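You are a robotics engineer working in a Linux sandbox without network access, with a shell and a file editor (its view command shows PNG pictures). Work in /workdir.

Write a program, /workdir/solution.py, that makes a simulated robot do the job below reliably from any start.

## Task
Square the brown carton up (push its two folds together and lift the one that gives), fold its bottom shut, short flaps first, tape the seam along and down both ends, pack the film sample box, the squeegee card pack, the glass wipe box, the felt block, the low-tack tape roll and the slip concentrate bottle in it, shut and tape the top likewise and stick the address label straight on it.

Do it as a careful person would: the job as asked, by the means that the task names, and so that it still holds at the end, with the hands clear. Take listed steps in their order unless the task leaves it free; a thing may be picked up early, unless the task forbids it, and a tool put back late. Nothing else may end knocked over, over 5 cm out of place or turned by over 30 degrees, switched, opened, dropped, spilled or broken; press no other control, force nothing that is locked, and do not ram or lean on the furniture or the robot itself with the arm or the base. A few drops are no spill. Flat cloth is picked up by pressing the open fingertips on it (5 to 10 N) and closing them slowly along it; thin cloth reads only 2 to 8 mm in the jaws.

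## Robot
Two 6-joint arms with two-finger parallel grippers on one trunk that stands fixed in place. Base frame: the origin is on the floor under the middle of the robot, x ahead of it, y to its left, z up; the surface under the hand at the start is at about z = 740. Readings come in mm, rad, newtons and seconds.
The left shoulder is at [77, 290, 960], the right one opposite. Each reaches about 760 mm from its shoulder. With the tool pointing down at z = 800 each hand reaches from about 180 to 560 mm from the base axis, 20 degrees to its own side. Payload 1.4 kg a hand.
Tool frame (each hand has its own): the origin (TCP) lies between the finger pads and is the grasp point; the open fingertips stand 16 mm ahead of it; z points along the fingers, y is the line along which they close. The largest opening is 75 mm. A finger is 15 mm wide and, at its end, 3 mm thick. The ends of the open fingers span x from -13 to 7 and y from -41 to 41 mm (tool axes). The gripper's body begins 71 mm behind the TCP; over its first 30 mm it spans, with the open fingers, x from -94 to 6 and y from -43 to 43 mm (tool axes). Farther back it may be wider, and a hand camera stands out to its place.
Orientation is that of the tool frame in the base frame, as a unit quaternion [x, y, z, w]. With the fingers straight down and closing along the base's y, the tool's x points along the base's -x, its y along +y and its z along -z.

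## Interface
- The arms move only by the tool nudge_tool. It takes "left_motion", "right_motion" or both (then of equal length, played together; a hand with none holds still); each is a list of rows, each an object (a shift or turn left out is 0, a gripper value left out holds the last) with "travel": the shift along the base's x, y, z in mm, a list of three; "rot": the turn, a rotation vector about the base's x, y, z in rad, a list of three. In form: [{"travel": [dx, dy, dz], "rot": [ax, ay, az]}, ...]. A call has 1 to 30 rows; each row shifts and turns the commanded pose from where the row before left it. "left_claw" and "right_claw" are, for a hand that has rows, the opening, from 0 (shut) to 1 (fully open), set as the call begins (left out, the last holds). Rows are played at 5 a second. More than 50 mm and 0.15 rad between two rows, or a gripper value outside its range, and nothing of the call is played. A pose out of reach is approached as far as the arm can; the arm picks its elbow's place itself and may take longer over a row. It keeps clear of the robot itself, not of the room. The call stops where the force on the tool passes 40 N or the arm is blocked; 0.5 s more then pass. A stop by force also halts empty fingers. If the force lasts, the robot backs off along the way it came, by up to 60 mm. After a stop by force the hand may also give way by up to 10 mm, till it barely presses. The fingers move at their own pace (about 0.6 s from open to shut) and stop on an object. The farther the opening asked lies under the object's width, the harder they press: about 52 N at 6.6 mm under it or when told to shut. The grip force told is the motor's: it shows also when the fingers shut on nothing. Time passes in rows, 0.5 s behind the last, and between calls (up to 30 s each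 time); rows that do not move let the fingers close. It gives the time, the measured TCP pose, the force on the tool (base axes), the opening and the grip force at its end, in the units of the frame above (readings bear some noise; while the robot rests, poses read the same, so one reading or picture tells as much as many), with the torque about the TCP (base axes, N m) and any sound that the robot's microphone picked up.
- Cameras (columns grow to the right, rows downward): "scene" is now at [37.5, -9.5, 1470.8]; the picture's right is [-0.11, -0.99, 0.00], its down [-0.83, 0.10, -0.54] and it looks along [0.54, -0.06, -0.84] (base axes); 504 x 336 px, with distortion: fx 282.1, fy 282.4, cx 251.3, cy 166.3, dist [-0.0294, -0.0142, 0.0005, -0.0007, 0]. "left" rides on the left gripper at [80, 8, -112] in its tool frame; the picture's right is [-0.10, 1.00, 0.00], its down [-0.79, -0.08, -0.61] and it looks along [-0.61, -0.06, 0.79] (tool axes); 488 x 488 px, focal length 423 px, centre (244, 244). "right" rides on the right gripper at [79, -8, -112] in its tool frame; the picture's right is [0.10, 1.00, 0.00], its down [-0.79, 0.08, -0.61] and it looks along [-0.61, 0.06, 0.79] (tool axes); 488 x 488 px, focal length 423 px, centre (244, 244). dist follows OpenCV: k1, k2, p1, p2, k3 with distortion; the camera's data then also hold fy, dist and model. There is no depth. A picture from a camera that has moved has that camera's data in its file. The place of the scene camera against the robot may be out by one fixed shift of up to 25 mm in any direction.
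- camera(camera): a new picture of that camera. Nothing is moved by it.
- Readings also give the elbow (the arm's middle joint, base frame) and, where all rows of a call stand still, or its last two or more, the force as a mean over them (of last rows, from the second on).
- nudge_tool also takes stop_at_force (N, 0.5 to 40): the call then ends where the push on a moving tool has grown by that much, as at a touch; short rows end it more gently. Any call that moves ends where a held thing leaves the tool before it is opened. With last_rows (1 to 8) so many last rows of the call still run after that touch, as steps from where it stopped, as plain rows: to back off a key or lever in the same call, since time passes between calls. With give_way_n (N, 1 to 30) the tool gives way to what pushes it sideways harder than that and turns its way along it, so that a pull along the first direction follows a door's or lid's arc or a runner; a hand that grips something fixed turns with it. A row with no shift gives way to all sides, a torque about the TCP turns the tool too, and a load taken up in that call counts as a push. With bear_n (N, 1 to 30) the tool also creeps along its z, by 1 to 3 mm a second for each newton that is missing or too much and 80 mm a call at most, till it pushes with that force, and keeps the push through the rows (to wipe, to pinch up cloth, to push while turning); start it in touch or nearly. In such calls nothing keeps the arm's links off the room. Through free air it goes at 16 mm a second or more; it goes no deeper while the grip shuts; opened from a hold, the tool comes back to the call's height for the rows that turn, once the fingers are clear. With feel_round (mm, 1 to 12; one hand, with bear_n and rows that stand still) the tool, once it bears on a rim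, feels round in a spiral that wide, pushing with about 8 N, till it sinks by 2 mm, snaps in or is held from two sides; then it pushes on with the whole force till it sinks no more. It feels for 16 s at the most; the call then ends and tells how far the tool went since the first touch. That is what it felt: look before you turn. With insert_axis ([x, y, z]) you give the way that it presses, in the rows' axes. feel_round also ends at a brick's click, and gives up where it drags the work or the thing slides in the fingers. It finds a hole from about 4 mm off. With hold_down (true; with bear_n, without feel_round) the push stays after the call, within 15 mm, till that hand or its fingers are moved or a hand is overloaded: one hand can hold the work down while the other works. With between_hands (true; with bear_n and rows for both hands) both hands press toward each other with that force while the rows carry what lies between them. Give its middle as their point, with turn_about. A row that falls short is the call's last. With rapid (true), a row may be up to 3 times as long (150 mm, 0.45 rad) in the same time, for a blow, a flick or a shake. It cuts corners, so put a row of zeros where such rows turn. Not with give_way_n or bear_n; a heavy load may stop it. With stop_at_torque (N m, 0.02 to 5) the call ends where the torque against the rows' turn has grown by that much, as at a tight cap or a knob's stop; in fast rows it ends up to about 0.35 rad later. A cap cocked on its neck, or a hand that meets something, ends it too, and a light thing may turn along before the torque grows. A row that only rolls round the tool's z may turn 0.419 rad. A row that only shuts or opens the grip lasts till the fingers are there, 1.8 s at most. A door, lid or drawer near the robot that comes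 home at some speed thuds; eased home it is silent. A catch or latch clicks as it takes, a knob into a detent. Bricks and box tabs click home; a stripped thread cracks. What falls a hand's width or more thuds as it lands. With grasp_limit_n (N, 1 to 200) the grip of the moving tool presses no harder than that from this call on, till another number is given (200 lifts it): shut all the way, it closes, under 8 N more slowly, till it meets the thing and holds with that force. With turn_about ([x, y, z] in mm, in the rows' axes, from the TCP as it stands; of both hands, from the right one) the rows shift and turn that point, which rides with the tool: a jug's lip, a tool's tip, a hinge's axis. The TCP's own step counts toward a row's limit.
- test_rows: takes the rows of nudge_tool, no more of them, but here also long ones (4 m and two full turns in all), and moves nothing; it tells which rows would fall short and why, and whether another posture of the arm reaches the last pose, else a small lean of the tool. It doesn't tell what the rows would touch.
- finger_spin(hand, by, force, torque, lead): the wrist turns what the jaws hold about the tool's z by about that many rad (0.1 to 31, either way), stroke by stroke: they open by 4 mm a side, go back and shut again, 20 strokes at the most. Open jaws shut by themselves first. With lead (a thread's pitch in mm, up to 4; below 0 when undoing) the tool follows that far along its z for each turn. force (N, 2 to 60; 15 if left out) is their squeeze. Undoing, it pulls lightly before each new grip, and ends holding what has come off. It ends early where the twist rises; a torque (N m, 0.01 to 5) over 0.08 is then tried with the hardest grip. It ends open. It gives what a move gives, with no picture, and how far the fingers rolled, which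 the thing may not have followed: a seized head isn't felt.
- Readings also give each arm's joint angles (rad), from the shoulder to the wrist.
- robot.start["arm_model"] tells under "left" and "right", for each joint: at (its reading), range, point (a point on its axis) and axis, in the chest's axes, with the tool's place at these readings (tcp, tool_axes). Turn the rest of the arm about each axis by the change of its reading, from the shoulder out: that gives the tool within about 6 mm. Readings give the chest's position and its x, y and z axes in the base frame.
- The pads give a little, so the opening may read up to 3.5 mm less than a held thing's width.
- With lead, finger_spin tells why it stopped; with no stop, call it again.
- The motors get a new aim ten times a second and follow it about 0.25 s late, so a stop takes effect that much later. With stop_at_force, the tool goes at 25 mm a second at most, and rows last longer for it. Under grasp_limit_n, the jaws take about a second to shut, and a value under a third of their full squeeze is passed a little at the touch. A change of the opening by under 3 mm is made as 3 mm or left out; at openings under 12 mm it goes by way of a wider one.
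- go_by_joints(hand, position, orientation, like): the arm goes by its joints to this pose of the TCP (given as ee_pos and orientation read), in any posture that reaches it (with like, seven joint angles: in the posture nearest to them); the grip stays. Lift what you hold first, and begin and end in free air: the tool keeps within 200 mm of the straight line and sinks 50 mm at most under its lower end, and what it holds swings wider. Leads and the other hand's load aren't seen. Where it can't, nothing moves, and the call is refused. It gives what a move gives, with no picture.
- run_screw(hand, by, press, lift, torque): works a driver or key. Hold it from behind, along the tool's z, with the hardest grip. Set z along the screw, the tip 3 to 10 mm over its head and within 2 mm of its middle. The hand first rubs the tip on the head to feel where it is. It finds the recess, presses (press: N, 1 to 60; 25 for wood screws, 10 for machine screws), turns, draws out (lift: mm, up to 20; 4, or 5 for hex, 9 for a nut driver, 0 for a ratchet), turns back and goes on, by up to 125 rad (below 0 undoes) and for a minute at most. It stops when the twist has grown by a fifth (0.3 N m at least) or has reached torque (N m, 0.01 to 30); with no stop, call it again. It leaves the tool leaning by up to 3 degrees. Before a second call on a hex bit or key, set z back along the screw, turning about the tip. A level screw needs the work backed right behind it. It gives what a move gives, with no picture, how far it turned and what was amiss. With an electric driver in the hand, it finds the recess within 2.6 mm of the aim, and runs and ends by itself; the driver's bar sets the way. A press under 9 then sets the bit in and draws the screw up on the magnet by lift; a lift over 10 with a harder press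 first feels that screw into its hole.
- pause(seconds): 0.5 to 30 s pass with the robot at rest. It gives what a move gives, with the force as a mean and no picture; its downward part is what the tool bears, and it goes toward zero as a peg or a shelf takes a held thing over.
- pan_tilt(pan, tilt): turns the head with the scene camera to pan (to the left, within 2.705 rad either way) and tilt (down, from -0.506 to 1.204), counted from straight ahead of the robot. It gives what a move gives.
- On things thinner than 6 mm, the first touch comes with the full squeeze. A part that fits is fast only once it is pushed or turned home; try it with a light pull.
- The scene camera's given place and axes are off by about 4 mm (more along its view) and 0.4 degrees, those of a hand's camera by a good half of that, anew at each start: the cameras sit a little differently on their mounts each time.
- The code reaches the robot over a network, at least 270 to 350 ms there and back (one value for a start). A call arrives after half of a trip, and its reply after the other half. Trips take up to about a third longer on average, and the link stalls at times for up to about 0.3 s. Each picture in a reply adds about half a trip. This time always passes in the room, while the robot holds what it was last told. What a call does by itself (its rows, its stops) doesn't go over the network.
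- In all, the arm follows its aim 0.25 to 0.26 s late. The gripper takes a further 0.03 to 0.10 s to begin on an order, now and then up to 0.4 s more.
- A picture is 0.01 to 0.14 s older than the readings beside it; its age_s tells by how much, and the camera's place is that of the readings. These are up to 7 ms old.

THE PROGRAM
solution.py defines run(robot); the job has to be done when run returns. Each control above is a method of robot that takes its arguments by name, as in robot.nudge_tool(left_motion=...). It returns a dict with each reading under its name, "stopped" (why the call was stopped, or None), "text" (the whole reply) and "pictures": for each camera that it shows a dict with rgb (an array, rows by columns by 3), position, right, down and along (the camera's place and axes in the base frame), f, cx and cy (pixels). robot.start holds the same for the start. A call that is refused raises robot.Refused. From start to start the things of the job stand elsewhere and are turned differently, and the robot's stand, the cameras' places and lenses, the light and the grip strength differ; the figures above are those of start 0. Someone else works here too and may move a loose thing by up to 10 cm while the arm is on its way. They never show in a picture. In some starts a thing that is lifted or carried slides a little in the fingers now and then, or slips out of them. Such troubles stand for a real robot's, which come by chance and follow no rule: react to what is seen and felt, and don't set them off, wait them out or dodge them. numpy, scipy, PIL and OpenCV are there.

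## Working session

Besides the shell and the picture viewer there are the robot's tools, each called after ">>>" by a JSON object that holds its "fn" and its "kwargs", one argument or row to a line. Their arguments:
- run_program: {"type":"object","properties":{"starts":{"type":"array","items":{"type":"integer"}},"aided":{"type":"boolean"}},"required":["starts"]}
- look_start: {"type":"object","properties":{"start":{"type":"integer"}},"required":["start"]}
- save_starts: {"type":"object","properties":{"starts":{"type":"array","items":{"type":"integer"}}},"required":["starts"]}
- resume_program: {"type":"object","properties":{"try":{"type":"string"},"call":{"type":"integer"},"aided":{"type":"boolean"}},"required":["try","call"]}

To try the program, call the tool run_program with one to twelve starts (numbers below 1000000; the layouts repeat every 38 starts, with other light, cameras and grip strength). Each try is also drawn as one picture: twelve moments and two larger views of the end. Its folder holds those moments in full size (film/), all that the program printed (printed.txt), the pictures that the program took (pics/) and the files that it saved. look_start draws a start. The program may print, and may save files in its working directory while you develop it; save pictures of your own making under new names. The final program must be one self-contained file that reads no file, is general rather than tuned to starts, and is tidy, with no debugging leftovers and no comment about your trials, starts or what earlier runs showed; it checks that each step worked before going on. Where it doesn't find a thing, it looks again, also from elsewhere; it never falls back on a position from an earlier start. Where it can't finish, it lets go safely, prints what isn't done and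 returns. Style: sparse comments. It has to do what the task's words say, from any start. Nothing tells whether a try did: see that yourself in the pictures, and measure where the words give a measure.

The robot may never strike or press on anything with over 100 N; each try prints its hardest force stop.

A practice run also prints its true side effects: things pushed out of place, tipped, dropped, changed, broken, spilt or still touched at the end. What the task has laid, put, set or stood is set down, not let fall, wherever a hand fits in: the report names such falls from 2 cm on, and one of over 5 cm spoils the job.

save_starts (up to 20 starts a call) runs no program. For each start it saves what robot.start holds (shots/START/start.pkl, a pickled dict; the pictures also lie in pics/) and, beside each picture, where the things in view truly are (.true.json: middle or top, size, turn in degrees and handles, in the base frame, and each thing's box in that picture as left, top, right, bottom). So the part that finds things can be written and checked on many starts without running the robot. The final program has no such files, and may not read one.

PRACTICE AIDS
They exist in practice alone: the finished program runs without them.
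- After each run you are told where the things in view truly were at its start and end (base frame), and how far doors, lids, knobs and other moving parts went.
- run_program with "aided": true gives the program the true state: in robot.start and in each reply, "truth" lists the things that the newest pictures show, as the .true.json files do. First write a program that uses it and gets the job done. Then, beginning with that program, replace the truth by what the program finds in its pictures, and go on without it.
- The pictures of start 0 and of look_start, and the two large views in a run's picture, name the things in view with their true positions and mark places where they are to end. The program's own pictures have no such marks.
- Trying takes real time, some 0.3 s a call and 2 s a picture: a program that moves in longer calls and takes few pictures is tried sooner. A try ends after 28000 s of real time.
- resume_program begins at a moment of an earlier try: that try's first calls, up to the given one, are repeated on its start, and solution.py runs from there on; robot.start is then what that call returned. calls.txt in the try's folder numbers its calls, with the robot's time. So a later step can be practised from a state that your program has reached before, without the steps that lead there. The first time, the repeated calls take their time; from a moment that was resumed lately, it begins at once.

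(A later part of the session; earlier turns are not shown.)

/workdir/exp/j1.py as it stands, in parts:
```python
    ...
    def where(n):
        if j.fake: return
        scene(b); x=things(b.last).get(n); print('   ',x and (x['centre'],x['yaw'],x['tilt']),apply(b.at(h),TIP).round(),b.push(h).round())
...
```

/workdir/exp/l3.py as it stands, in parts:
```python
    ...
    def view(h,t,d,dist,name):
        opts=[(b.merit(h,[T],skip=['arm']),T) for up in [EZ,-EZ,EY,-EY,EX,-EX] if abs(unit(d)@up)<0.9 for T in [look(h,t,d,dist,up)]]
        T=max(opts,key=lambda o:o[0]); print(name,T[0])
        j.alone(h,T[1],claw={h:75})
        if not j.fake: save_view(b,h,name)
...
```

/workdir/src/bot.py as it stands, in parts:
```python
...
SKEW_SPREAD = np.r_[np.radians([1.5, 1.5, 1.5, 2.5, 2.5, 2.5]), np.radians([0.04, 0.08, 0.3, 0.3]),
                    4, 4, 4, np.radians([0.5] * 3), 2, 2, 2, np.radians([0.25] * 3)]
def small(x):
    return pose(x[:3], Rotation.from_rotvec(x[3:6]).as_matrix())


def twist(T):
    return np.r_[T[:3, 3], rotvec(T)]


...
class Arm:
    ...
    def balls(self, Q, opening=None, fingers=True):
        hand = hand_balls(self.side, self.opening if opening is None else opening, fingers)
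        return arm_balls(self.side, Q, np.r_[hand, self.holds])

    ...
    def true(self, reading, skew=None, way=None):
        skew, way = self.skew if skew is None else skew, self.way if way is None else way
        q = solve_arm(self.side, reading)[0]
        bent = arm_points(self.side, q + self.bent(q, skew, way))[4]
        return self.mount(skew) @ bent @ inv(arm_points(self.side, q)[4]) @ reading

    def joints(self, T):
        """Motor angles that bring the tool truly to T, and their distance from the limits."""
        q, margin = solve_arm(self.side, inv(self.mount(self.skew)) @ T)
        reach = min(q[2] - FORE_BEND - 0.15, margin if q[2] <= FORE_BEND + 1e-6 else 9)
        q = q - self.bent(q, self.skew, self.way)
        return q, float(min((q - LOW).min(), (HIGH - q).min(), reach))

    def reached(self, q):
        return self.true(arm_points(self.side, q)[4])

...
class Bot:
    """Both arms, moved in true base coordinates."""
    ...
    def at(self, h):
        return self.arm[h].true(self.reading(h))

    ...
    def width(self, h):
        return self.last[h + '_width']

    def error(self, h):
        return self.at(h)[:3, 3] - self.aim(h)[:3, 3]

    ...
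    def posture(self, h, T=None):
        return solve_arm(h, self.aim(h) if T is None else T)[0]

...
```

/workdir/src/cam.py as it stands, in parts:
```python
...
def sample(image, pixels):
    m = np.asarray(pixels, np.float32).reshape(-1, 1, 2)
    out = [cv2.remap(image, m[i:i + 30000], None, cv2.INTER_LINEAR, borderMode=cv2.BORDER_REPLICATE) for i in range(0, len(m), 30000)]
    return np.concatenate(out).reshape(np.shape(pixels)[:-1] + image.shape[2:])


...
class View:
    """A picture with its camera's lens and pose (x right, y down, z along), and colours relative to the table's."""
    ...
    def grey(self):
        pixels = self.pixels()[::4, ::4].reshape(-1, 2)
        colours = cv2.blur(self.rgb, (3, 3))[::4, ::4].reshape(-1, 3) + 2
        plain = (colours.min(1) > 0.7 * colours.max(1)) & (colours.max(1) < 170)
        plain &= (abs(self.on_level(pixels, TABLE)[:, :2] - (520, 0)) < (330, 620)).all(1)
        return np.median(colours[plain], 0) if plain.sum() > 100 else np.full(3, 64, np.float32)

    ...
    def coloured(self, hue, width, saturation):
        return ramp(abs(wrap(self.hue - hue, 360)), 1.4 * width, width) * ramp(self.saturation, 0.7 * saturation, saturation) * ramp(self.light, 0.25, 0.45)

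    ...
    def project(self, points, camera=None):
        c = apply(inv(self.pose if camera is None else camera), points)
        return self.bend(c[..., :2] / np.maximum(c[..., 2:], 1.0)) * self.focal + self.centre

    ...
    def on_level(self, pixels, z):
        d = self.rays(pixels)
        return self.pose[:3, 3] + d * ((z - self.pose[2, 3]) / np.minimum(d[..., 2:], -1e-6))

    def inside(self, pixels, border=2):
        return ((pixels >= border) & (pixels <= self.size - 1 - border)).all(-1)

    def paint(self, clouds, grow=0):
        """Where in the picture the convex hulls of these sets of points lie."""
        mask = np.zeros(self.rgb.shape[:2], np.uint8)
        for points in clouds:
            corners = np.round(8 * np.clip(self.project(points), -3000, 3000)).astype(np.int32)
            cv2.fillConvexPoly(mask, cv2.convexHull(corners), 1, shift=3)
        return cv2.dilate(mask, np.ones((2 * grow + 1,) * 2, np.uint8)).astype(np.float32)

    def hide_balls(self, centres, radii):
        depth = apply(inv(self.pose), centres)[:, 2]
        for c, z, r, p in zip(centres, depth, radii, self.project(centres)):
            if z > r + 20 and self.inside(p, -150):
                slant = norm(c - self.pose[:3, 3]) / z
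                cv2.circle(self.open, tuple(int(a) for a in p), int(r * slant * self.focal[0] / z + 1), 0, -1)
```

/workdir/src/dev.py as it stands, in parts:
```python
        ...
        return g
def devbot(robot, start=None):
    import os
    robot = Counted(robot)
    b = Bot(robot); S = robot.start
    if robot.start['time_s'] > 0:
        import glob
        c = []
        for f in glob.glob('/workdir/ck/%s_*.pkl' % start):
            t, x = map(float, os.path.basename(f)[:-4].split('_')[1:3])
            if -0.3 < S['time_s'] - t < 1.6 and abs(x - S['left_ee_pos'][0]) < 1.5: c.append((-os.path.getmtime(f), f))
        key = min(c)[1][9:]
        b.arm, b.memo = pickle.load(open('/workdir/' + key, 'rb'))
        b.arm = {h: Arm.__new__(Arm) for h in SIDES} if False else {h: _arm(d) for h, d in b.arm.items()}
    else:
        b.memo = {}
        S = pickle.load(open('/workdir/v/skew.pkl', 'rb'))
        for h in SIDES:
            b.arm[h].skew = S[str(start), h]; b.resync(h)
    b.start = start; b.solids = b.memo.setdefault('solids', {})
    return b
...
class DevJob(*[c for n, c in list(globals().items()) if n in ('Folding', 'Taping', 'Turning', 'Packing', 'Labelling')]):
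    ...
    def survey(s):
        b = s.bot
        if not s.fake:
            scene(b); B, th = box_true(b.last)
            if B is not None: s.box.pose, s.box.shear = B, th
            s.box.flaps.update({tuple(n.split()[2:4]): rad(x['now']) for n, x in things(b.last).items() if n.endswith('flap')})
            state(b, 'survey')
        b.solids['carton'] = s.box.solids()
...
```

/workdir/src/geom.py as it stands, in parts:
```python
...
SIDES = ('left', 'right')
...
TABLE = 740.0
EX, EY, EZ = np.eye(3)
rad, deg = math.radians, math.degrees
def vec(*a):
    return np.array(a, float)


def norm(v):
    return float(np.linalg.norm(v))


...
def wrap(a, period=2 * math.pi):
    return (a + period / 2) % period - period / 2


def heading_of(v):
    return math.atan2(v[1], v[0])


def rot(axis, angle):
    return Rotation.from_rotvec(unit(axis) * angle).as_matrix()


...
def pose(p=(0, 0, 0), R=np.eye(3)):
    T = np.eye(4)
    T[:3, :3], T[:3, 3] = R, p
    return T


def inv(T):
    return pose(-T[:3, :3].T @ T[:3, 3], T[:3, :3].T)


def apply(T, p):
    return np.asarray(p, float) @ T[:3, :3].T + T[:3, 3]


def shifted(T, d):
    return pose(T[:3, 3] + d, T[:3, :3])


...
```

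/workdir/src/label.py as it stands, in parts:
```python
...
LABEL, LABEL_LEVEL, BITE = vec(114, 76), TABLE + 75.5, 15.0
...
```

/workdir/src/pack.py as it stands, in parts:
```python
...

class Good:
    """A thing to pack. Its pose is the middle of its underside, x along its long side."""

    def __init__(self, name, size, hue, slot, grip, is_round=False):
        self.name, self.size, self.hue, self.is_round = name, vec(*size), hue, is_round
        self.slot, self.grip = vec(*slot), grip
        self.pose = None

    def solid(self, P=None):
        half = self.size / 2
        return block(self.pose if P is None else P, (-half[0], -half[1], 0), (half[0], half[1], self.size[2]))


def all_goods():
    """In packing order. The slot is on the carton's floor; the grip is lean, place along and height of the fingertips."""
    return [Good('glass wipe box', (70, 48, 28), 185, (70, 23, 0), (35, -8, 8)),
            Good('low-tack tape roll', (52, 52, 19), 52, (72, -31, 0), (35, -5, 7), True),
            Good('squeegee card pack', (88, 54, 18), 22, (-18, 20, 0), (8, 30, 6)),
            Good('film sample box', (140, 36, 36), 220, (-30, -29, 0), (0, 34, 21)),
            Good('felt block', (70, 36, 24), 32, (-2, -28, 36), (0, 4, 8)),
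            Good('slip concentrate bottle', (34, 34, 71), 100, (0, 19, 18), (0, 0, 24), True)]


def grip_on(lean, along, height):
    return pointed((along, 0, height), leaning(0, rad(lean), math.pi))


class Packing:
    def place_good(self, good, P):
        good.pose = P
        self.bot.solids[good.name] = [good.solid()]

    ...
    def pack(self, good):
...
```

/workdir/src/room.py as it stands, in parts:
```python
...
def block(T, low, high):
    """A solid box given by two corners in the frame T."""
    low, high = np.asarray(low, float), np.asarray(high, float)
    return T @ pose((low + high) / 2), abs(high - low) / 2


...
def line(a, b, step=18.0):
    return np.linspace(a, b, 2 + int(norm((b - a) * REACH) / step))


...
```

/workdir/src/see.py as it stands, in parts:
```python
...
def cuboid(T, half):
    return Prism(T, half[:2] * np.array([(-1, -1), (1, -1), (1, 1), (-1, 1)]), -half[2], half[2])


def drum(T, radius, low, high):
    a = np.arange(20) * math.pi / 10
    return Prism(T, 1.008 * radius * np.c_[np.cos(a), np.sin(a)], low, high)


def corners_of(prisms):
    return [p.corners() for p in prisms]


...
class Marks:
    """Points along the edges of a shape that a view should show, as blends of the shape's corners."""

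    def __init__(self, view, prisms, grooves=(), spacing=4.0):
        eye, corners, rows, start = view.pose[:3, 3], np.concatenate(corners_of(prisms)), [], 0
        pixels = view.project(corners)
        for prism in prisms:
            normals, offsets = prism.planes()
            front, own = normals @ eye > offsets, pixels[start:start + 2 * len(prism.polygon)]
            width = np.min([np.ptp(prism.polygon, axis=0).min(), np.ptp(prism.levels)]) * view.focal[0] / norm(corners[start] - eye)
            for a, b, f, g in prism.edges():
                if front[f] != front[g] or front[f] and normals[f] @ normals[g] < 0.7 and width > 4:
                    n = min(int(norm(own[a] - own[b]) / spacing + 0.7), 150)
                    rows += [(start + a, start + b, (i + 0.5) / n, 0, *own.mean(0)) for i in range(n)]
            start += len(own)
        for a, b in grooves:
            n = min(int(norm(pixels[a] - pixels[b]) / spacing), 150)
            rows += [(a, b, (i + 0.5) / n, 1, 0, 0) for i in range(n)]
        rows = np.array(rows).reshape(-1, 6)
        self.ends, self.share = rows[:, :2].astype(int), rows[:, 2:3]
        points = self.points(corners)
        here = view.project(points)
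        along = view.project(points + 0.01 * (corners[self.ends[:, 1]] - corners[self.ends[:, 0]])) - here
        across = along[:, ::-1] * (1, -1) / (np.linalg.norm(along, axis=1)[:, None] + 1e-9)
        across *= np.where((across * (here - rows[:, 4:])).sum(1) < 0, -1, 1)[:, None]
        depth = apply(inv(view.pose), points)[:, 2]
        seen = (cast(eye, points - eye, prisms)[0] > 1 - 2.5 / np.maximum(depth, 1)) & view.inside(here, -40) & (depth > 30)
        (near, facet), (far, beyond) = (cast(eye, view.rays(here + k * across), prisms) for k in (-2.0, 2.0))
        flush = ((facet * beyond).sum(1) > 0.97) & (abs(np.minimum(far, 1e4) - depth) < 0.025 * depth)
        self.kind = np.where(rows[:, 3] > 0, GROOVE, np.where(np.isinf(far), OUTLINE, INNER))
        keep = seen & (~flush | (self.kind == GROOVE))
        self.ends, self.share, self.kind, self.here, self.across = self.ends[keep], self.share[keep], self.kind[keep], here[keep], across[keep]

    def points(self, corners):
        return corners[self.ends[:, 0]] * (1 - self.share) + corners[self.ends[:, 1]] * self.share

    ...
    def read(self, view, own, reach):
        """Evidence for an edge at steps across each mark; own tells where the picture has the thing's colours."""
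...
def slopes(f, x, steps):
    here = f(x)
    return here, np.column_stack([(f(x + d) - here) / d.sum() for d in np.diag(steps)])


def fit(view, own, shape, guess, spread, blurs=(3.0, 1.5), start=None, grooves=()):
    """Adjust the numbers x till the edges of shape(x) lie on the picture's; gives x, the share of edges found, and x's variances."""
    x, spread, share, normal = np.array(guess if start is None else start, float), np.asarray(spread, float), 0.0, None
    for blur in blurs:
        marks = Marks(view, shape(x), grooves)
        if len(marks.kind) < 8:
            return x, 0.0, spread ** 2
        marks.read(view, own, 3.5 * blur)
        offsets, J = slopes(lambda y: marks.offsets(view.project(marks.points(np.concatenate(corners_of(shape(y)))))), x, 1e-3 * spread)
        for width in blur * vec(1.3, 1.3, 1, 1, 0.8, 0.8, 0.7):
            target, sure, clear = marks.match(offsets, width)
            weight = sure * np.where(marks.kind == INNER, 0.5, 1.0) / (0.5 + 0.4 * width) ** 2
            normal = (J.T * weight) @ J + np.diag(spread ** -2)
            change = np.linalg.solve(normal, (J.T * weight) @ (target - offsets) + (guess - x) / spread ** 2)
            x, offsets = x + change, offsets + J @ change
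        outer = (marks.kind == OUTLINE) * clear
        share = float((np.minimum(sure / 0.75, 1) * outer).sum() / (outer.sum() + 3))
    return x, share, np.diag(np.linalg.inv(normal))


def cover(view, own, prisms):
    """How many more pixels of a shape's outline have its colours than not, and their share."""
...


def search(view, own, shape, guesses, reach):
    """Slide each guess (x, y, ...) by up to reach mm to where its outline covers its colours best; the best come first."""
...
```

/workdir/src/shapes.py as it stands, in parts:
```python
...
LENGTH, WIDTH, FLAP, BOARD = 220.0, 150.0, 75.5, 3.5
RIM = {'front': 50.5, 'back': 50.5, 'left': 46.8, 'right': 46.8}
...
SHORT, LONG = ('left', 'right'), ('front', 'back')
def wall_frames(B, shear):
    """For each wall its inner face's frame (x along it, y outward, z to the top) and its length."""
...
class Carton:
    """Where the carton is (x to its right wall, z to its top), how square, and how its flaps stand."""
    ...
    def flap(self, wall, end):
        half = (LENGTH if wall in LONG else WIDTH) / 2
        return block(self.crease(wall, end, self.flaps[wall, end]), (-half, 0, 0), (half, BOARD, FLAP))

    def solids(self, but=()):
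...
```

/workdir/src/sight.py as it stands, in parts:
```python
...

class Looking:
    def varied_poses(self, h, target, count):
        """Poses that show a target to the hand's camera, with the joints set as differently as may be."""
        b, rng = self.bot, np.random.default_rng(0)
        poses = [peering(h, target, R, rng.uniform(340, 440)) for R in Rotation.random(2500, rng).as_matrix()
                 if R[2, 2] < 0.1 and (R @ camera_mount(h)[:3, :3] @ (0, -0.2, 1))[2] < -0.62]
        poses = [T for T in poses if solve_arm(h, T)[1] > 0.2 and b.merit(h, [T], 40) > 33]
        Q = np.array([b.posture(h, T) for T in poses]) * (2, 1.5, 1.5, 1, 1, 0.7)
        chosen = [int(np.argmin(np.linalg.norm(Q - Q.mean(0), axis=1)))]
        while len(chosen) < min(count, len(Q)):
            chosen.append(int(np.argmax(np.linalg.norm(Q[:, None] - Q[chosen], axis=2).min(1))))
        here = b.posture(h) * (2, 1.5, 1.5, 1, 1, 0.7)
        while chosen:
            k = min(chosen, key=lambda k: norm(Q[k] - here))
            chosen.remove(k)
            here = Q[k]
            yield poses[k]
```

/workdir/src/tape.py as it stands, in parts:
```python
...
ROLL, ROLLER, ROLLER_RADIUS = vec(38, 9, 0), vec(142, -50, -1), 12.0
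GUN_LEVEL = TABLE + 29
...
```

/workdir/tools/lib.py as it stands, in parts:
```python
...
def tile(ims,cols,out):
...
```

```bash
cd /workdir && python3 - <<'E'
import re
s=open('src/see.py').read()
s=s.replace('''def corners_of(prisms):''','''class Groove:
    """A dark line on a surface."""

    def __init__(self, T, a, b):
        self.ends = apply(T, [a, b])

    def corners(self):
        return self.ends


def corners_of(prisms):''')
s=s.replace("def __init__(self, view, prisms, grooves=(), spacing=4.0):\n        eye, corners, rows, start = view.pose[:3, 3], np.concatenate(corners_of(prisms)), [], 0\n        pixels = view.project(corners)\n",
"def __init__(self, view, parts, spacing=4.0):\n        eye, corners, rows, start = view.pose[:3, 3], np.concatenate(corners_of(parts)), [], 0\n        pixels, prisms = view.project(corners), [part for part in parts if isinstance(part, Prism)]\n")
s=s.replace('''        for a, b in grooves:
            n = min(int(norm(pixels[a] - pixels[b]) / spacing), 150)
            rows += [(a, b, (i + 0.5) / n, 1, 0, 0) for i in range(n)]''','''        for a in range(start, len(corners), 2):
            n = min(int(norm(pixels[a] - pixels[a + 1]) / spacing), 150)
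            rows += [(a, a + 1, (i + 0.5) / n, 1, 0, 0) for i in range(n)]''')
s=s.replace(", start=None, grooves=()):",", start=None):").replace("Marks(view, shape(x), grooves)","Marks(view, shape(x))")
s=s.replace("return x, 0.0, spread ** 2","return x, 0.0, np.diag(spread ** 2)").replace("return x, share, np.diag(np.linalg.inv(normal))","return x, share, np.linalg.inv(normal)").replace("and x's variances","and x's covariance")
open('src/see.py','w').write(s)
s=open('src/shapes.py').read()
s=s.replace("half = (LENGTH if wall in LONG else WIDTH) / 2\n","half = LENGTH / 2 - 1.5 if wall in LONG else WIDTH / 2 - 3\n")
s+='''
    def prisms(self):
        return [cuboid(*solid) for solid in self.solids()]

    def moved(self, B, shear=None, flaps=()):
        other = Carton(B, self.shear if shear is None else shear)
        other.flaps = {**self.flaps, **dict(flaps)}
        return other

    def settled(self):
        """The carton as it would rest on the table."""
        corners = np.concatenate(corners_of(self.prisms()))
        return self.moved(shifted(self.pose, (TABLE - corners[:, 2].min()) * EZ))


FLAT_SHEAR = rad(2.2)
LYING = np.column_stack([EX, -EZ, EY])


def lying(x, y, yaw, shear=FLAT_SHEAR):
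    return Carton(pose((x, y, TABLE + BOARD + WIDTH / 2 * math.sin(shear)), rot(EZ, yaw) @ LYING), shear)


def flat_carton(B):
    """The flat carton with the creases and slots of its upper side."""
    box = Carton(B, FLAT_SHEAR)
    walls = wall_frames(B, FLAT_SHEAR)
    lines = [Groove(walls[w][0], (5 - walls[w][1] / 2, BOARD, s * RIM[w]), (walls[w][1] / 2 - 5, BOARD, s * RIM[w])) for w in ('left', 'back') for s in (1, -1)]
    lines += [Groove(walls['back'][0], (LENGTH / 2 + dx, BOARD, low), (LENGTH / 2 + dx, BOARD, high)) for dx, low, high in ((0.7, 56, 118), (0.7, -56, -118), (0, -42, 42))]
    return box.prisms() + lines


def level(x, y, yaw, z=TABLE):
    return pose((x, y, z), rot(EZ, yaw))


def place_of(T):
    return vec(T[0, 3], T[1, 3], heading_of(T[:3, 0]))
'''
open('src/shapes.py','w').write(s)
E
cat > src/find.py <<'E'


# ---------------------------------------------------------------- finding things

def brown(view):
    return view.coloured(33, 7, 0.27)


def over_table(view, z=TABLE):
    spot = view.on_level(view.pixels(), z)
    return (abs(spot[..., :2] - (530, 0)) < (360, 680)).all(-1) * view.open


def blobs(mask, least):
    """Pixels of the patches in a mask, the largest first."""
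    count, labels, stats, _ = cv2.connectedComponentsWithStats((mask > 0.5).astype(np.uint8))
    order = sorted(range(1, count), key=lambda k: -stats[k, 4])
    return [np.argwhere(labels == k)[:, ::-1] for k in order[:6] if stats[k, 4] >= least]


def oblong(points):
    """Middle, heading of the long side and size of the least rectangle round points on a level."""
    middle, (a, b), angle = cv2.minAreaRect(points[:, :2].astype(np.float32))
    return vec(*middle, rad(angle + 90 * (b > a))), vec(max(a, b), min(a, b))


def slot_contrast(view, B):
    slots = np.concatenate([np.linspace(*line.corners(), 20) for line in flat_carton(B)[-3:-1]])
    light = sample(view.light, view.project(slots[:, None] + np.arange(-14, 15, 2)[:, None] * B[:3, 0]))
    return float(np.median(1 - light.min(1) / np.median(light, 1)))


def spot_flat(view):
    """Place and heading of the flat carton, or None."""
    own = brown(view)
    solid = cv2.morphologyEx(cv2.morphologyEx(own * over_table(view), cv2.MORPH_CLOSE, np.ones((4, 4))), cv2.MORPH_OPEN, np.ones((15, 15)))
    for blob in blobs(solid, 3000):
        guess = oblong(view.on_level(blob, TABLE + 10))[0]

        def shape(x):
            return flat_carton(lying(*x).pose)
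        best = search(view, own, shape, [guess + (0, 0, rad(a)) for a in (0, -6, 6, -14, 14, 90)], 40)[0]
        best = max((best, best + (0, 0, math.pi)), key=lambda x: slot_contrast(view, lying(*x).pose))
        x, share, _ = fit(view, own, shape, best, (15, 15, 0.1), (4, 2))
        if cover(view, own, shape(x))[1] > 0.85:
            return x
    return None


def spot_poster(view):
    """A solid round the white sheet that stands at the back of the table, or nothing."""
    white = cv2.morphologyEx(view.white(), cv2.MORPH_CLOSE, np.ones((3, 3))) * (abs(view.on_level(view.pixels(), TABLE)[..., 1]) < 640)
    for blob in blobs(cv2.morphologyEx(white, cv2.MORPH_OPEN, np.ones((2, 2))), 2500):
        spots = view.on_level(blob, TABLE)
        foot = spots[spots[:, 0] < np.percentile(spots[:, 0], 3) + 40]
        if foot[:, 0].min() > 450:
            low, high = np.percentile(foot, (1, 99), axis=0)
            return [block(np.eye(4), (low[0] - 5, low[1] - 10, TABLE), (low[0] + 200, high[1] + 10, TABLE + 310))]
    return []


def front_edge(view):
    x, y = np.meshgrid(np.arange(150, 360, 4.0), np.arange(-560, 561, 10.0), indexing='ij')
    pixels = view.project(np.stack([x, y, 0 * x + TABLE], -1))
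    strange = (sample(view.saturation, pixels) > 0.18) | (abs(np.log(sample(view.light, pixels))) > 0.5)
    return float(x[strange.mean(1) > 0.8].max(initial=185.0))


def gun_shape(G):
    return [drum(G @ pose(ROLL), 53.5, -24, 24), cuboid(*block(G, (-153, -30, -15), (-30, -8, 15)))]


def gun_colours(view):
    return np.maximum(view.coloured(2, 9, 0.42), view.coloured(24, 12, 0.55))


def spot_gun(view, free):
    own = gun_colours(view) * free
    for blob in blobs(own, 300)[:3]:
        middle = view.on_level(blob, GUN_LEVEL).mean(0)

        def shape(x):
            return gun_shape(level(*x, GUN_LEVEL))
        best = search(view, own, shape, [(*middle[:2], a) for a in np.radians(range(-180, 180, 10))], 50)[0]
        x, share, _ = fit(view, own, shape, best, (15, 15, 0.15))
        if cover(view, own, shape(x))[1] > 0.7:
            return level(*x, GUN_LEVEL)
    return None


def label_shape(L):
    return [cuboid(L, vec(*LABEL / 2, 0.1))]


def paper(view):
    return cv2.morphologyEx(view.white(), cv2.MORPH_CLOSE, np.ones((5, 5)))


def spot_label(view, free, z):
    """The label's frame with x away from the robot, or None."""
    own = paper(view) * free
    for blob in blobs(own, 250):
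        guess, size = oblong(view.on_level(blob, z))
        if abs(size - LABEL).max() < 22:
            guess[2] = wrap(guess[2], math.pi)
            return level(*fit(view, own, lambda x: label_shape(level(*x, z)), guess, (10, 10, 0.1), (2, 1.2))[0], z)
    return None


def good_colours(view, good):
    """Where a picture has a good's own hue, and where any of its colours."""
    hue = view.coloured(*good.hue)
    return hue, np.maximum(hue, view.white()) if good.printed else hue


def spot_good(view, good, free):
    """Poses on the table in which a good fits the picture, each with its share of edges and of area; the best first."""
    hue, own = (c * free for c in good_colours(view, good))
    blur = max(1.2, view.focal[0] / norm(view.pose[:3, 3] - (450, 0, TABLE)) * 1.5)
    own = cv2.morphologyEx(own.astype(np.float32), cv2.MORPH_CLOSE, np.ones((int(3.5 * blur),) * 2))
    found = []
    for blob in blobs(hue, 12)[:3]:
        middle = view.on_level(blob, TABLE + good.size[2] / 2).mean(0)

        def shape(x):
            return good.shape(level(*x))
        for start in search(view, own, shape, [(*middle[:2], a) for a in np.radians([0] if good.is_round else range(0, 180, 12))], 30)[:2]:
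            x, share, _ = fit(view, own, shape, start, (10, 10, 1e-3 if good.is_round else 0.2), (1.8 * blur, blur))
            found.append((share, cover(view, own, shape(x))[1], level(*x)))
    return sorted(found, key=lambda f: -f[0] - f[1])
E
python3 - <<'E'
s=open('/workdir/src/pack.py').read()
a=s.index('class Good:'); b=s.index('def grip_on')
new='''class Good:
    """A thing to pack. Its pose is the middle of its underside, x along its long side."""

    def __init__(self, name, size, hue, printed, slot, grip):
        self.name, self.size, self.hue, self.printed = name, vec(*size), hue, printed
        self.slot, self.grip = vec(*slot), grip
        self.is_round = size[0] == size[1]
        self.pose = None

    def solid(self, P=None):
        half = self.size / 2
        return block(self.pose if P is None else P, (-half[0], -half[1], 0), (half[0], half[1], self.size[2]))

    def shape(self, P):
        radius, height = self.size[0] / 2, self.size[2]
        if not self.is_round:
            return [cuboid(*self.solid(P))]
        return [drum(P, radius, 0, height)] if height < 2 * radius else [drum(P, radius, 0, 50), drum(P, 10.5, 50, height)]


def all_goods():
    """In packing order. The slot is on the carton's floor; the grip is lean, place along and height of the fingertips."""
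    return [Good('glass wipe box', (70, 48, 28), (180, 16, 0.25), True, (70, 23, 0), (35, -8, 8)),
            Good('low-tack tape roll', (52, 52, 19), (50, 7, 0.35), False, (72, -31, 0), (35, -5, 7)),
            Good('squeegee card pack', (88, 54, 18), (22, 6, 0.4), True, (-18, 20, 0), (8, 30, 6)),
            Good('film sample box', (140, 36, 36), (219, 12, 0.33), True, (-30, -29, 0), (0, 34, 21)),
            Good('felt block', (70, 36, 24), (33, 5, 0.25), False, (-2, -28, 36), (0, 4, 8)),
            Good('slip concentrate bottle', (34, 34, 71), (95, 20, 0.25), True, (0, 19, 18), (0, 0, 24))]


'''
open('/workdir/src/pack.py','w').write(s[:a]+new+s[b:])
E
echo "src/geom.py src/cam.py src/see.py src/room.py src/bot.py src/shapes.py src/fold.py src/tape.py src/turn.py src/pack.py src/label.py src/find.py src/sight.py" > src/ORDER
cat > /tmp/a.py <<'E'
exec(open('/workdir/tools/lib.py').read())
def wire(v,parts,im,s,col=(0,255,0)):
    m=Marks(v,parts,2.0)
    for p,k in zip(m.here,m.kind): cv2.circle(im,tuple(np.round(((p+0.5)*s-0.5)*16).astype(int).tolist()),8,[col,(255,0,255),(0,255,255)][k],-1,cv2.LINE_AA,4)
ims=[]
for s in (0,4,5,6,7,8,9,10,11,12):
    D=pickle.load(open(f'/workdir/runs/055_start{s}/survey.pkl','rb')); t=time.time()
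    v=View(D[2]['pic']); T={}; [T.update(d['truth']) for d in D]
    im=cv2.resize(v.rgb.astype(np.uint8),None,fx=3,fy=3,interpolation=cv2.INTER_CUBIC)
    x=spot_flat(v); B=lying(*x).pose; wire(v,flat_carton(B),im,3)
    c=T['brown carton']; ct=vec(*c['centre'][:2])+75*vec(math.cos(rad(c['yaw'])),math.sin(rad(c['yaw']))); e0=x[:2]-ct
    o=['%d flat %s %.0f edge %.0f'%(s,e0.round(),deg(wrap(x[2]-rad(c['yaw']))),front_edge(v))]
    free=over_table(v)*(1-v.paint(corners_of(flat_carton(B)),2))
    P=spot_poster(v); o.append('poster %s %s'%((P[0][0][:3,3]-P[0][1])[:2].round(),(P[0][0][:3,3]+P[0][1])[1].round()))
    free*=1-v.paint([cuboid(*p).corners() for p in P]); wire(v,[cuboid(*P[0])],im,3)
    def err(n,P,per,off=0):
        c=T[n]; return '%s %d,%d,%d'%(n[:4],*(P[:2,3]-c['centre'][:2]-e0).round(),round(deg(wrap(heading_of(P[:3,0])-rad(c['yaw']+off),rad(per)))))
    G=spot_gun(v,free); o.append(err('red tape gun',G,360)); wire(v,gun_shape(G),im,3); free*=1-v.paint(corners_of(gun_shape(G)),2)
    L=spot_label(v,over_table(v,LABEL_LEVEL)*(1-v.paint([cuboid(*p).corners() for p in P])),LABEL_LEVEL)
    if L is not None: o.append(err('address label',L,360,90)); wire(v,label_shape(L),im,3)
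    for g in all_goods():
        f=spot_good(v,g,free)
        if f: o.append(err(g.name,f[0][2],0.01 if g.is_round else 180)+'(%.1f %.1f)'%f[0][:2]); wire(v,g.shape(f[0][2]),im,3)
    print(' '.join(o),'%.1fs'%(time.time()-t)); ims.append(im[200:850,150:1450])
tile([ims[0],ims[5]],1,'/workdir/v/a.png')
E
rm -f v/a.png; python3 /tmp/a.py
```

```text
0 flat [11.  9.] -0 edge 278 poster [ 739. -344.] 104.0 red  -2,-2,-1 addr 0,-3,0 glas 2,2,-1(0.9 0.9) low- 3,2,0(0.9 0.8) sque 226,489,38(0.2 1.0) film 4,1,0(0.9 0.9) felt 2,-1,2(0.8 0.8) slip 1,1,0(0.9 0.8) 0.9s
4 flat [ -0. -13.] 0 edge 266 poster [ 728. -313.] 136.0 red  2,-4,0 addr 4,-3,0 glas -2,4,1(0.9 0.9) low- 0,2,0(0.9 0.9) sque -10,551,-65(0.4 1.0) film 0,3,1(0.9 0.9) felt 0,3,-2(0.8 0.9) slip 1,5,0(0.8 0.8) 0.9s
5 flat [-1. -5.] 0 edge 185 poster [ 629. -303.] 148.0 red  1,-2,0 addr 3,-2,0 glas -3,1,3(0.8 0.9) low- 0,1,0(0.9 0.8) sque 227,318,-26(0.7 0.9) film 0,3,-1(0.8 1.0) felt -2,3,0(0.9 0.9) slip -3,3,0(0.9 0.8) 0.8s
6 flat [ 2. 18.] -0 edge 185 poster [ 609. -289.] 160.0 red  -1,-2,-1 addr 0,-3,0 glas -1,3,0(0.8 0.9) low- 5,2,0(0.9 0.9) sque 3,2,0(0.9 0.9) film 4,6,0(0.9 0.9) felt 1,4,0(0.9 0.9) slip 8,6,0(0.8 0.8) 1.0s
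7 flat [18. -2.] -0 edge 185 poster [ 650. -357.] 95.0 red  -2,-3,-1 addr 1,-4,-1 glas 4,4,-1(0.9 0.9) low- 4,0,0(0.9 0.9) sque 291,414,35(0.4 1.0) film 4,-1,0(0.9 0.9) felt 4,4,2(0.9 0.9) slip -1,2,0(0.9 0.9) 0.8s
8 flat [-9. -7.] 0 edge 185 poster [ 627. -302.] 150.0 red  1,-7,-1 addr 6,-5,0 glas -1,7,1(0.9 1.0) low- 1,7,0(0.9 0.8) sque 351,467,-43(0.4 1.0) film 3,2,0(0.9 0.9) felt -2,5,1(0.9 1.0) slip 1,6,0(0.8 0.8) 0.9s
9 flat [-72. -14.] -2 edge 278 poster [ 766. -112.] 336.0 red  83,1,0 addr 84,0,0 glas 85,4,-1(0.8 0.9) low- 81,5,0(0.9 0.9) sque -59,486,43(0.6 1.0) film 83,5,0(0.9 0.9) felt 153,-272,-35(0.5 0.9) slip 84,7,0(0.8 0.8) 0.8s
10 flat [13. 13.] -0 edge 230 poster [ 723. -171.] 277.0 red  0,-3,0 addr 1,-2,0 glas -1,1,2(0.9 0.9) low- 0,2,0(0.9 0.8) sque 129,170,-65(0.6 1.0) film -1,0,-1(0.9 0.9) felt 0,0,3(0.8 0.9) slip 5,2,0(0.8 0.8) 0.9s
11 flat [-6. 12.] 0 edge 214 poster [ 698. -225.] 222.0 red  -1,-2,-1 addr 0,-2,0 glas 0,-1,-4(0.9 0.9) low- 0,0,0(0.9 0.9) sque 509,365,-7(0.5 1.0) film 1,0,0(0.9 0.9) felt 0,1,0(0.9 0.9) slip 4,-1,0(0.8 0.8) 1.0s
12 flat [-18.   9.] -1 edge 185 poster [ 611. -248.] 193.0 red  -5,5,-1 addr -6,1,-1 glas 2,-5,-4(0.8 0.9) low- 5,-2,0(0.9 0.8) sque 294,271,45(0.5 1.0) film 3,-2,1(0.8 0.9) felt 2,-2,2(0.7 0.9) slip 8,1,0(0.7 0.8) 0.9s
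```

View /workdir/v/a.png

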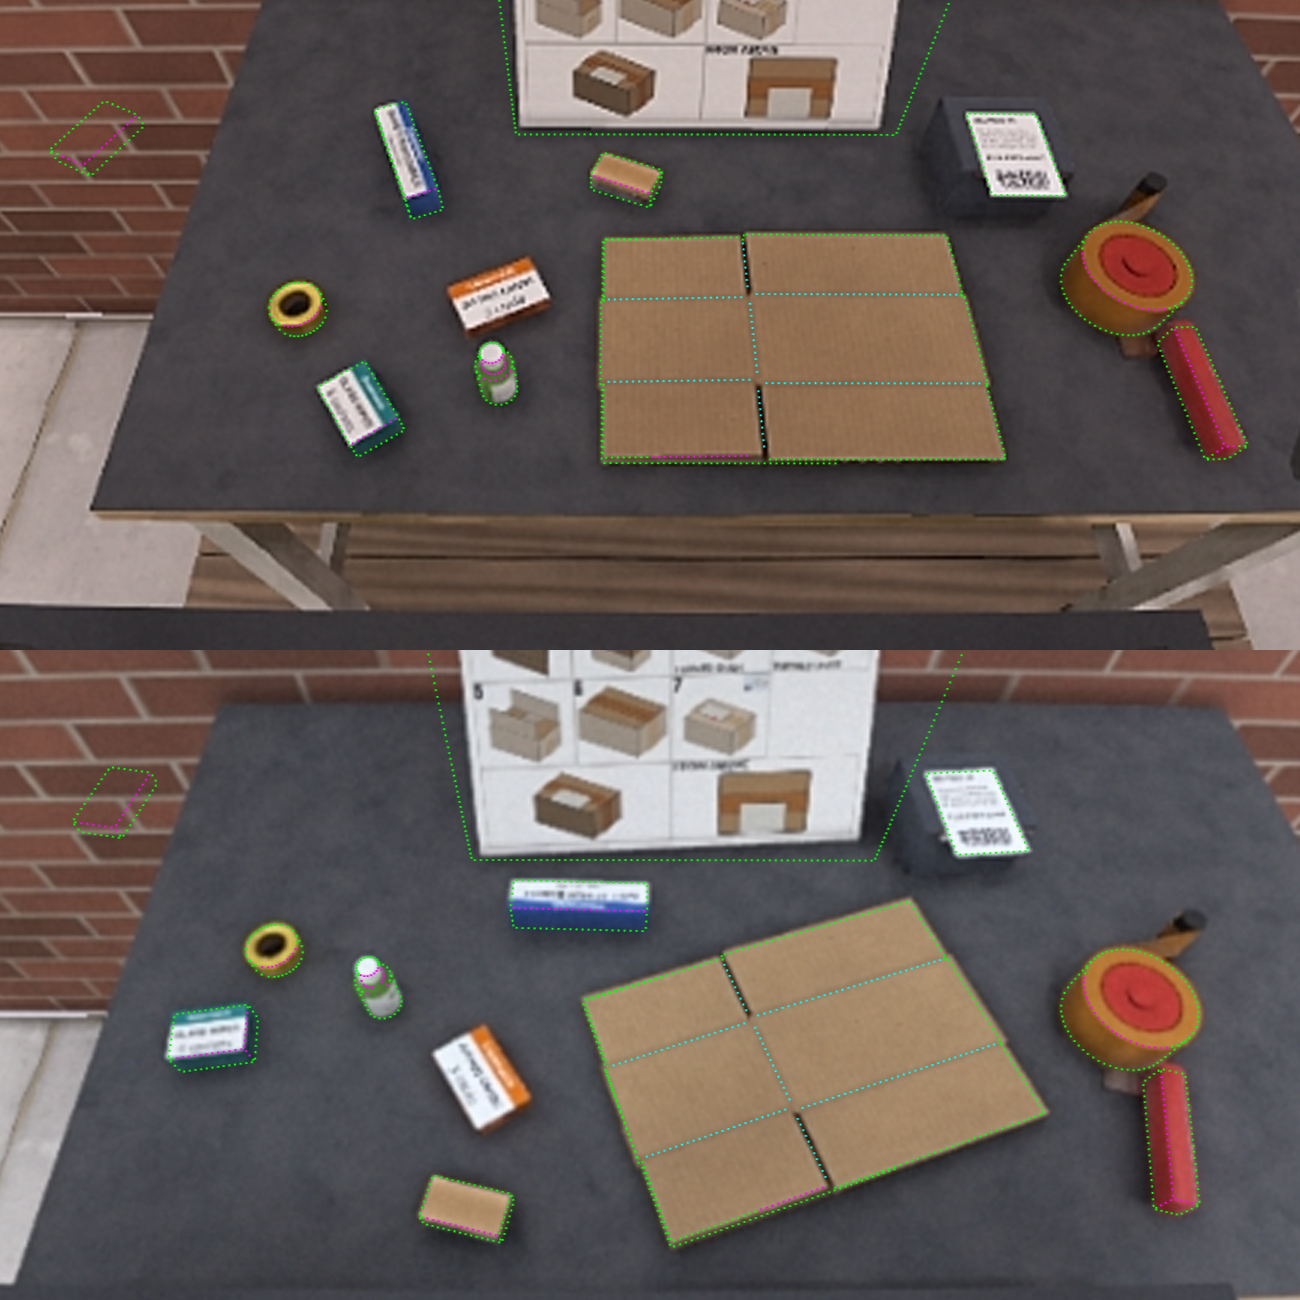

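```bash
cd /workdir && python3 - <<'E'
s=open('src/find.py').read()
a=s.index('def over_table'); b=s.index('def blobs')
s=s[:a]+'''def table_bounds(view):
    """Least and greatest x and y of the plain top in front of the robot."""
    x, y = np.arange(150, 1100, 4.0), np.arange(-800, 801, 4.0)
    pixels = view.project(np.stack(np.meshgrid(x, y, [TABLE], indexing='ij'), -1)[:, :, 0])
    strange = (sample(view.saturation, pixels) > 0.18) | (abs(np.log(sample(view.light, pixels))) > 0.55)
    seen = sample(view.open, pixels) * view.inside(pixels) + 1e-6
    rows = np.average(strange[:, abs(y) < 560], 1, seen[:, abs(y) < 560]) > 0.8
    near, far = x[rows & (x < 400)].max(initial=185), x[rows & (x > 600)].min(initial=1100)
    columns = np.average(strange[(x > near) & (x < far)], 0, seen[(x > near) & (x < far)]) > 0.65
    return np.array([(near, y[columns & (y < -500)].max(initial=-700)), (far, y[columns & (y > 500)].min(initial=700))])


def over_table(view, bounds, z=TABLE):
    spot = view.on_level(view.pixels(), z)[..., :2]
    return ((spot > bounds[0] + (6, 25)) & (spot < bounds[1] - 25)).all(-1) * view.open


'''+s[b:]
a=s.index('def front_edge'); b=s.index('def gun_shape')
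s=s[:a]+s[b:]
s=s.replace("def spot_flat(view):","def spot_flat(view, free):").replace("own * over_table(view)","own * free")
a=s.index('def spot_poster'); b=s.index('def gun_shape')
s=s[:a]+'''def spot_poster(view, bounds):
    """Solids round the white sheet that leans at the back of the table."""
    beside = view.on_level(view.pixels(), TABLE)[..., 1]
    white = cv2.morphologyEx(view.white(), cv2.MORPH_CLOSE, np.ones((3, 3))) * (beside > bounds[0, 1]) * (beside < bounds[1, 1])
    for blob in blobs(cv2.morphologyEx(white, cv2.MORPH_OPEN, np.ones((2, 2))), 2500):
        spots = view.on_level(blob, TABLE)
        foot = spots[spots[:, 0] < np.percentile(spots[:, 0], 3) + 40]
        if foot[:, 0].min() > 450:
            def shape(x):
                return [cuboid(*block(level(*x[:3]) @ pose(R=rot(EY, x[3])), (0, -x[4] / 2, 0), (4, x[4] / 2, x[5])))]
            low, high = np.percentile(foot, (1, 99), axis=0)
            guess = (low[0], (low[1] + high[1]) / 2, 0, 0.2, high[1] - low[1], 320)
            x = fit(view, paper(view), shape, guess, (15, 15, 0.05, 0.15, 25, 60), (10, 6, 3, 1.5))[0]
            print('   poster', x.round(2).tolist()) #DEV
            return [block(level(*x[:3]) @ pose(R=rot(EY, x[3])), (-4, -x[4] / 2 - 4, -20), (120, x[4] / 2 + 4, x[5] + 10))]
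    return []


'''+s[b:]
open('src/find.py','w').write(s)
s=open('src/sight.py').read()
s=s.replace('''class Looking:
''','''def finger_clouds(opening):
    side = [(6, 18, 4), (-7, 18, 4), (10, -8, 8), (11, -40, 26), (-50, -44, 22), (11, -66, 38), (-94, -66, 38)]
    fingers = [[(x, s * (opening / 2 + k * thick - 1), z) for x, z, thick in side for k in (0, 1)] for s in (1, -1)]
    return fingers + [list(itertools.product((-94, 12), (-70, 70), (-58, -70)))]


def scene_pose(given, error):
    return shifted(given @ pose(R=small(error)[:3, :3]), error[:3])


SCENE_SPREAD = np.r_[12, 12, 12, np.radians([0.3] * 3)]
JITTER = np.r_[0.3, 0.3, 0.3, np.radians([0.1] * 3)]


class Sighting:
    """How the flat carton lay before a camera, and how well that is known."""

    def __init__(self, view, B, reach):
        own = brown(view)
        start = search(view, own, lambda x: flat_carton(lying(*x).pose), [place_of(B) + (0, 0, a) for a in (0, -0.07, 0.07)], reach)[0]
        B = lying(*start).pose
        x, share, spread = fit(view, own, lambda x: flat_carton(B @ small(x)), np.zeros(6), (20, 20, 20, 0.08, 0.08, 0.08), (12, 6, 3, 1.5, 1.0))
        self.relative = inv(view.pose) @ B @ small(x)
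        self.good = share > 0.7 and cover(view, own, flat_carton(B @ small(x)))[1] > 0.9
        carried = slopes(lambda d: twist(inv(self.relative) @ small(d) @ self.relative), np.zeros(6), 1e-3 * JITTER)[1] * JITTER
        self.weight = np.linalg.inv(np.linalg.cholesky(6 * spread + carried @ carried.T))
        self.camera = None
        self.share = share #DEV

    def miss(self, camera, B):
        return self.weight @ twist(inv(self.relative) @ inv(camera) @ B)


class Looking:
    def look(self, name):
        """A new view, from where its camera truly is and with the robot's own parts left out."""
        b = self.bot
        reply = b.robot.camera(camera=name)
        b.last = {**b.last, **reply}
        view = View(reply['pictures'][name])
        view.given = view.pose
        if name in SIDES:
            view.pose = b.at(name) @ inv(b.reading(name)) @ view.given @ small(b.arm[name].skew[16:])
            view.open *= 1 - view.paint([apply(b.at(name), cloud) for cloud in finger_clouds(b.width(name))], 7)
        else:
            view.pose = scene_pose(view.given, self.scene_error)
        for h in SIDES:
            if h != name:
                centres, radii = b.arm[h].balls(b.posture(h, b.at(h)))
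                view.hide_balls(centres[0], radii + 12)
        return view

    def sight_flat(self, name, reach):
        b, view = self.bot, self.look(name)
        seen = Sighting(view, self.box.pose, reach)
        if name in SIDES:
            reading, way = b.reading(name), b.arm[name].way
            seen.camera = lambda skew: b.arm[name].true(reading, skew, way) @ inv(reading) @ view.given @ small(skew[16:])
        else:
            seen.camera = lambda error: scene_pose(view.given, error)
        return seen

    def adjust(self, sightings):
        """Find the errors of the arms and cameras, and the carton's places, that explain all the sightings."""
        b, n = self.bot, len(SKEW_SPREAD)
        parts = {'left': slice(0, n), 'right': slice(n, 2 * n), 'scene': slice(2 * n, 2 * n + 6)}
        places = 1 + max(k for k, _, _ in sightings)
        x = np.r_[b.arm['left'].skew, b.arm['right'].skew, self.scene_error, np.ravel(self.places)]
        spread = np.r_[SKEW_SPREAD, SKEW_SPREAD, SCENE_SPREAD, (200, 200, 2) * places]
        prior = np.r_[np.zeros(2 * n + 6), x[2 * n + 6:]]
        for _ in range(3):
            normal, pull = np.diag(spread ** -2), (prior - x) / spread ** 2
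            for k, name, seen in sightings:
                own = np.r_[np.arange(len(x))[parts[name]], 2 * n + 6 + 3 * k + np.arange(3)]
                miss, J = slopes(lambda y: seen.miss(seen.camera(y[:-3]), lying(*y[-3:]).pose), x[own], 1e-4 * spread[own])
                trust = 1 / (1 + miss @ miss / 40) if self.adjusted[name] > 4 else 1
                normal[np.ix_(own, own)] += trust * J.T @ J
                pull[own] -= trust * J.T @ miss
                seen.left = norm(miss) #DEV
            x = x + np.linalg.solve(normal, pull)
        for h in SIDES:
            arm = b.arm[h]
            q = arm.joints(arm.aim)[0]
            arm.skew = x[parts[h]]
            arm.aim = arm.reached(q)
        self.scene_error, self.places = x[parts['scene']], list(x[2 * n + 6:].reshape(-1, 3))
        self.box = lying(*self.places[-1])
        self.cov = np.linalg.inv(normal) #DEV

''')
open('src/sight.py','w').write(s)
E
cat > tools/caltest.py <<'E'
exec(open('/workdir/tools/lib.py').read())
class Replay:
    def camera(s,camera): return {**s.d['last'],'pictures':{camera:s.d['pic']}}
def wire(v,parts,im,s,col=(0,255,0)):
    m=Marks(v,parts,2.0)
    for p,k in zip(m.here,m.kind): cv2.circle(im,tuple(np.round(((p+0.5)*s-0.5)*16).astype(int).tolist()),8,[col,(255,0,255),(0,255,255)][k],-1,cv2.LINE_AA,4)
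def cal(s,verbose=True):
    D=pickle.load(open(f'/workdir/runs/055_start{s}/survey.pkl','rb')); R=Replay(); R.start=D[0]['last']; R.d=D[2]
    j=Looking(); j.bot=b=Bot(R); j.scene_error=np.zeros(6); j.adjusted=dict(left=0,right=0,scene=0)
    v=j.look('scene'); bd=table_bounds(v); x=spot_flat(v,over_table(v,bd)); j.box=lying(*x); j.places=[x]
    S=[(0,'scene',j.sight_flat('scene',10))]; t=time.time(); bad=[]
    c0=D[2]['truth']['brown carton']
    for k,d in enumerate(D[3:]):
        c=d['truth'].get('brown carton')
        if c and norm(vec(*c['centre'])-c0['centre'])>3: continue
        R.d=d; h=d['cam']
        for a in SIDES: b.arm[a].way=d['way'][a]
        e=j.sight_flat(h,70)
        if e.good: S.append((0,h,e)); j.adjusted[h]+=1
        else: bad.append((k,round(e.share,2)))
        if e.good and j.adjusted[h] in(1,3,6): j.adjust(S)
    j.adjust(S); j.adjust(S)
    ct=vec(*c0['centre'][:2])+75*vec(math.cos(rad(c0['yaw'])),math.sin(rad(c0['yaw'])))
    if verbose: print(s,'%.0fs'%(time.time()-t),'bad',bad,'err',j.places[0][:2]-ct,'scene',j.scene_error[:3],np.degrees(j.scene_error[3:]),'miss',[round(e.left) for _,_,e in S])
    return j,S,D
if __name__=='__main__':
    K=[]
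    for s in (0,4,5,6,7,8,9,10,11,12):
        j,S,D=cal(s); K+=[j.bot.arm[h].skew for h in SIDES]
        if s in (0,8): R=j.bot.robot; R.d=D[2]; v=j.look('scene'); print(table_bounds(v).ravel()); spot_poster(v,table_bounds(v))
    K=np.array(K); u=np.where(SKEW_SPREAD>1,1,57.3); np.set_printoptions(precision=2)
    print('mean',K.mean(0)*u); print('sd',K.std(0)*u); print('post',np.sqrt(np.diag(j.cov))[:22]*u)
E
python3 tools/caltest.py
```

```text
0 13s bad [(0, 0.52), (2, 0.24), (5, 0.2), (8, 0.15)] err [ 1. -6.] scene [ -5.2 -13.3  -3.3] [-0.1  0.2  0.1] miss [1, 3, 1, 2, 1, 2, 2, 3, 1, 3, 2, 2, 2, 2, 3, 2, 2, 1, 2, 3, 1]
[ 270. -700.  994.  504.]
   poster [737.37, -128.54, -0.01, 0.52, 422.87, 303.8]Traceback (most recent call last):
  File "/workdir/tools/caltest.py", line 29, in <module>
    j,S,D=cal(s); K+=[j.bot.arm[h].skew for h in SIDES]
          ~~~^^^
  File "/workdir/tools/caltest.py", line 12, in cal
    c0=D[2]['truth']['brown carton']
       ~~~~~~~~~~~~~^^^^^^^^^^^^^^^^
KeyError: 'brown carton'
```

```bash
cd /workdir && sed -i 's/(y < -500)/(y < -350)/; s/(y > 500)/(y > 350)/; s/abs(y) < 560/abs(y) < 480/g' src/find.py && sed -i "s/c0=D\[2\]\['truth'\]\['brown carton'\]/c0=[d['truth']['brown carton'] for d in D if 'brown carton' in d['truth']][0]/" tools/caltest.py && cat > /tmp/a.py <<'E'
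__name__='x'
exec(open('/workdir/tools/caltest.py').read())
j,S,D=cal(0); R=j.bot.robot; ims=[]
for k in (0,2,5,8):
    R.d=d=D[3+k]; v=j.look(d['cam']); im=(v.rgb*(0.5+0.5*v.open[...,None])).astype(np.uint8); wire(v,flat_carton(j.box.pose),im,1); ims.append(cv2.resize(im,None,fx=0.7,fy=0.7,interpolation=cv2.INTER_AREA)); print(v.grey(),np.median(v.hue[v.paint(corners_of(j.box.prisms()))*v.open>0]),np.median(v.saturation[v.paint(corners_of(j.box.prisms()))*v.open>0]))
tile(ims,4,'/workdir/v/a.png')
E
rm -f v/a.png; python3 /tmp/a.py
```

```text
0 12s bad [(0, 0.52), (2, 0.24), (5, 0.2), (8, 0.15)] err [ 1. -6.] scene [ -5.2 -13.3  -3.3] [-0.1  0.2  0.1] miss [1, 3, 1, 2, 1, 2, 2, 3, 1, 3, 2, 2, 2, 2, 3, 2, 2, 1, 2, 3, 1]
[118.8 110.  111.1] 38.814373 0.34737116
[124.1 116.1 118.7] 38.183445 0.35417056
[99.6 90.8 92.6] 40.726925 0.3422132
[115.2 104.4 105.4] 44.694473 0.31248647
```

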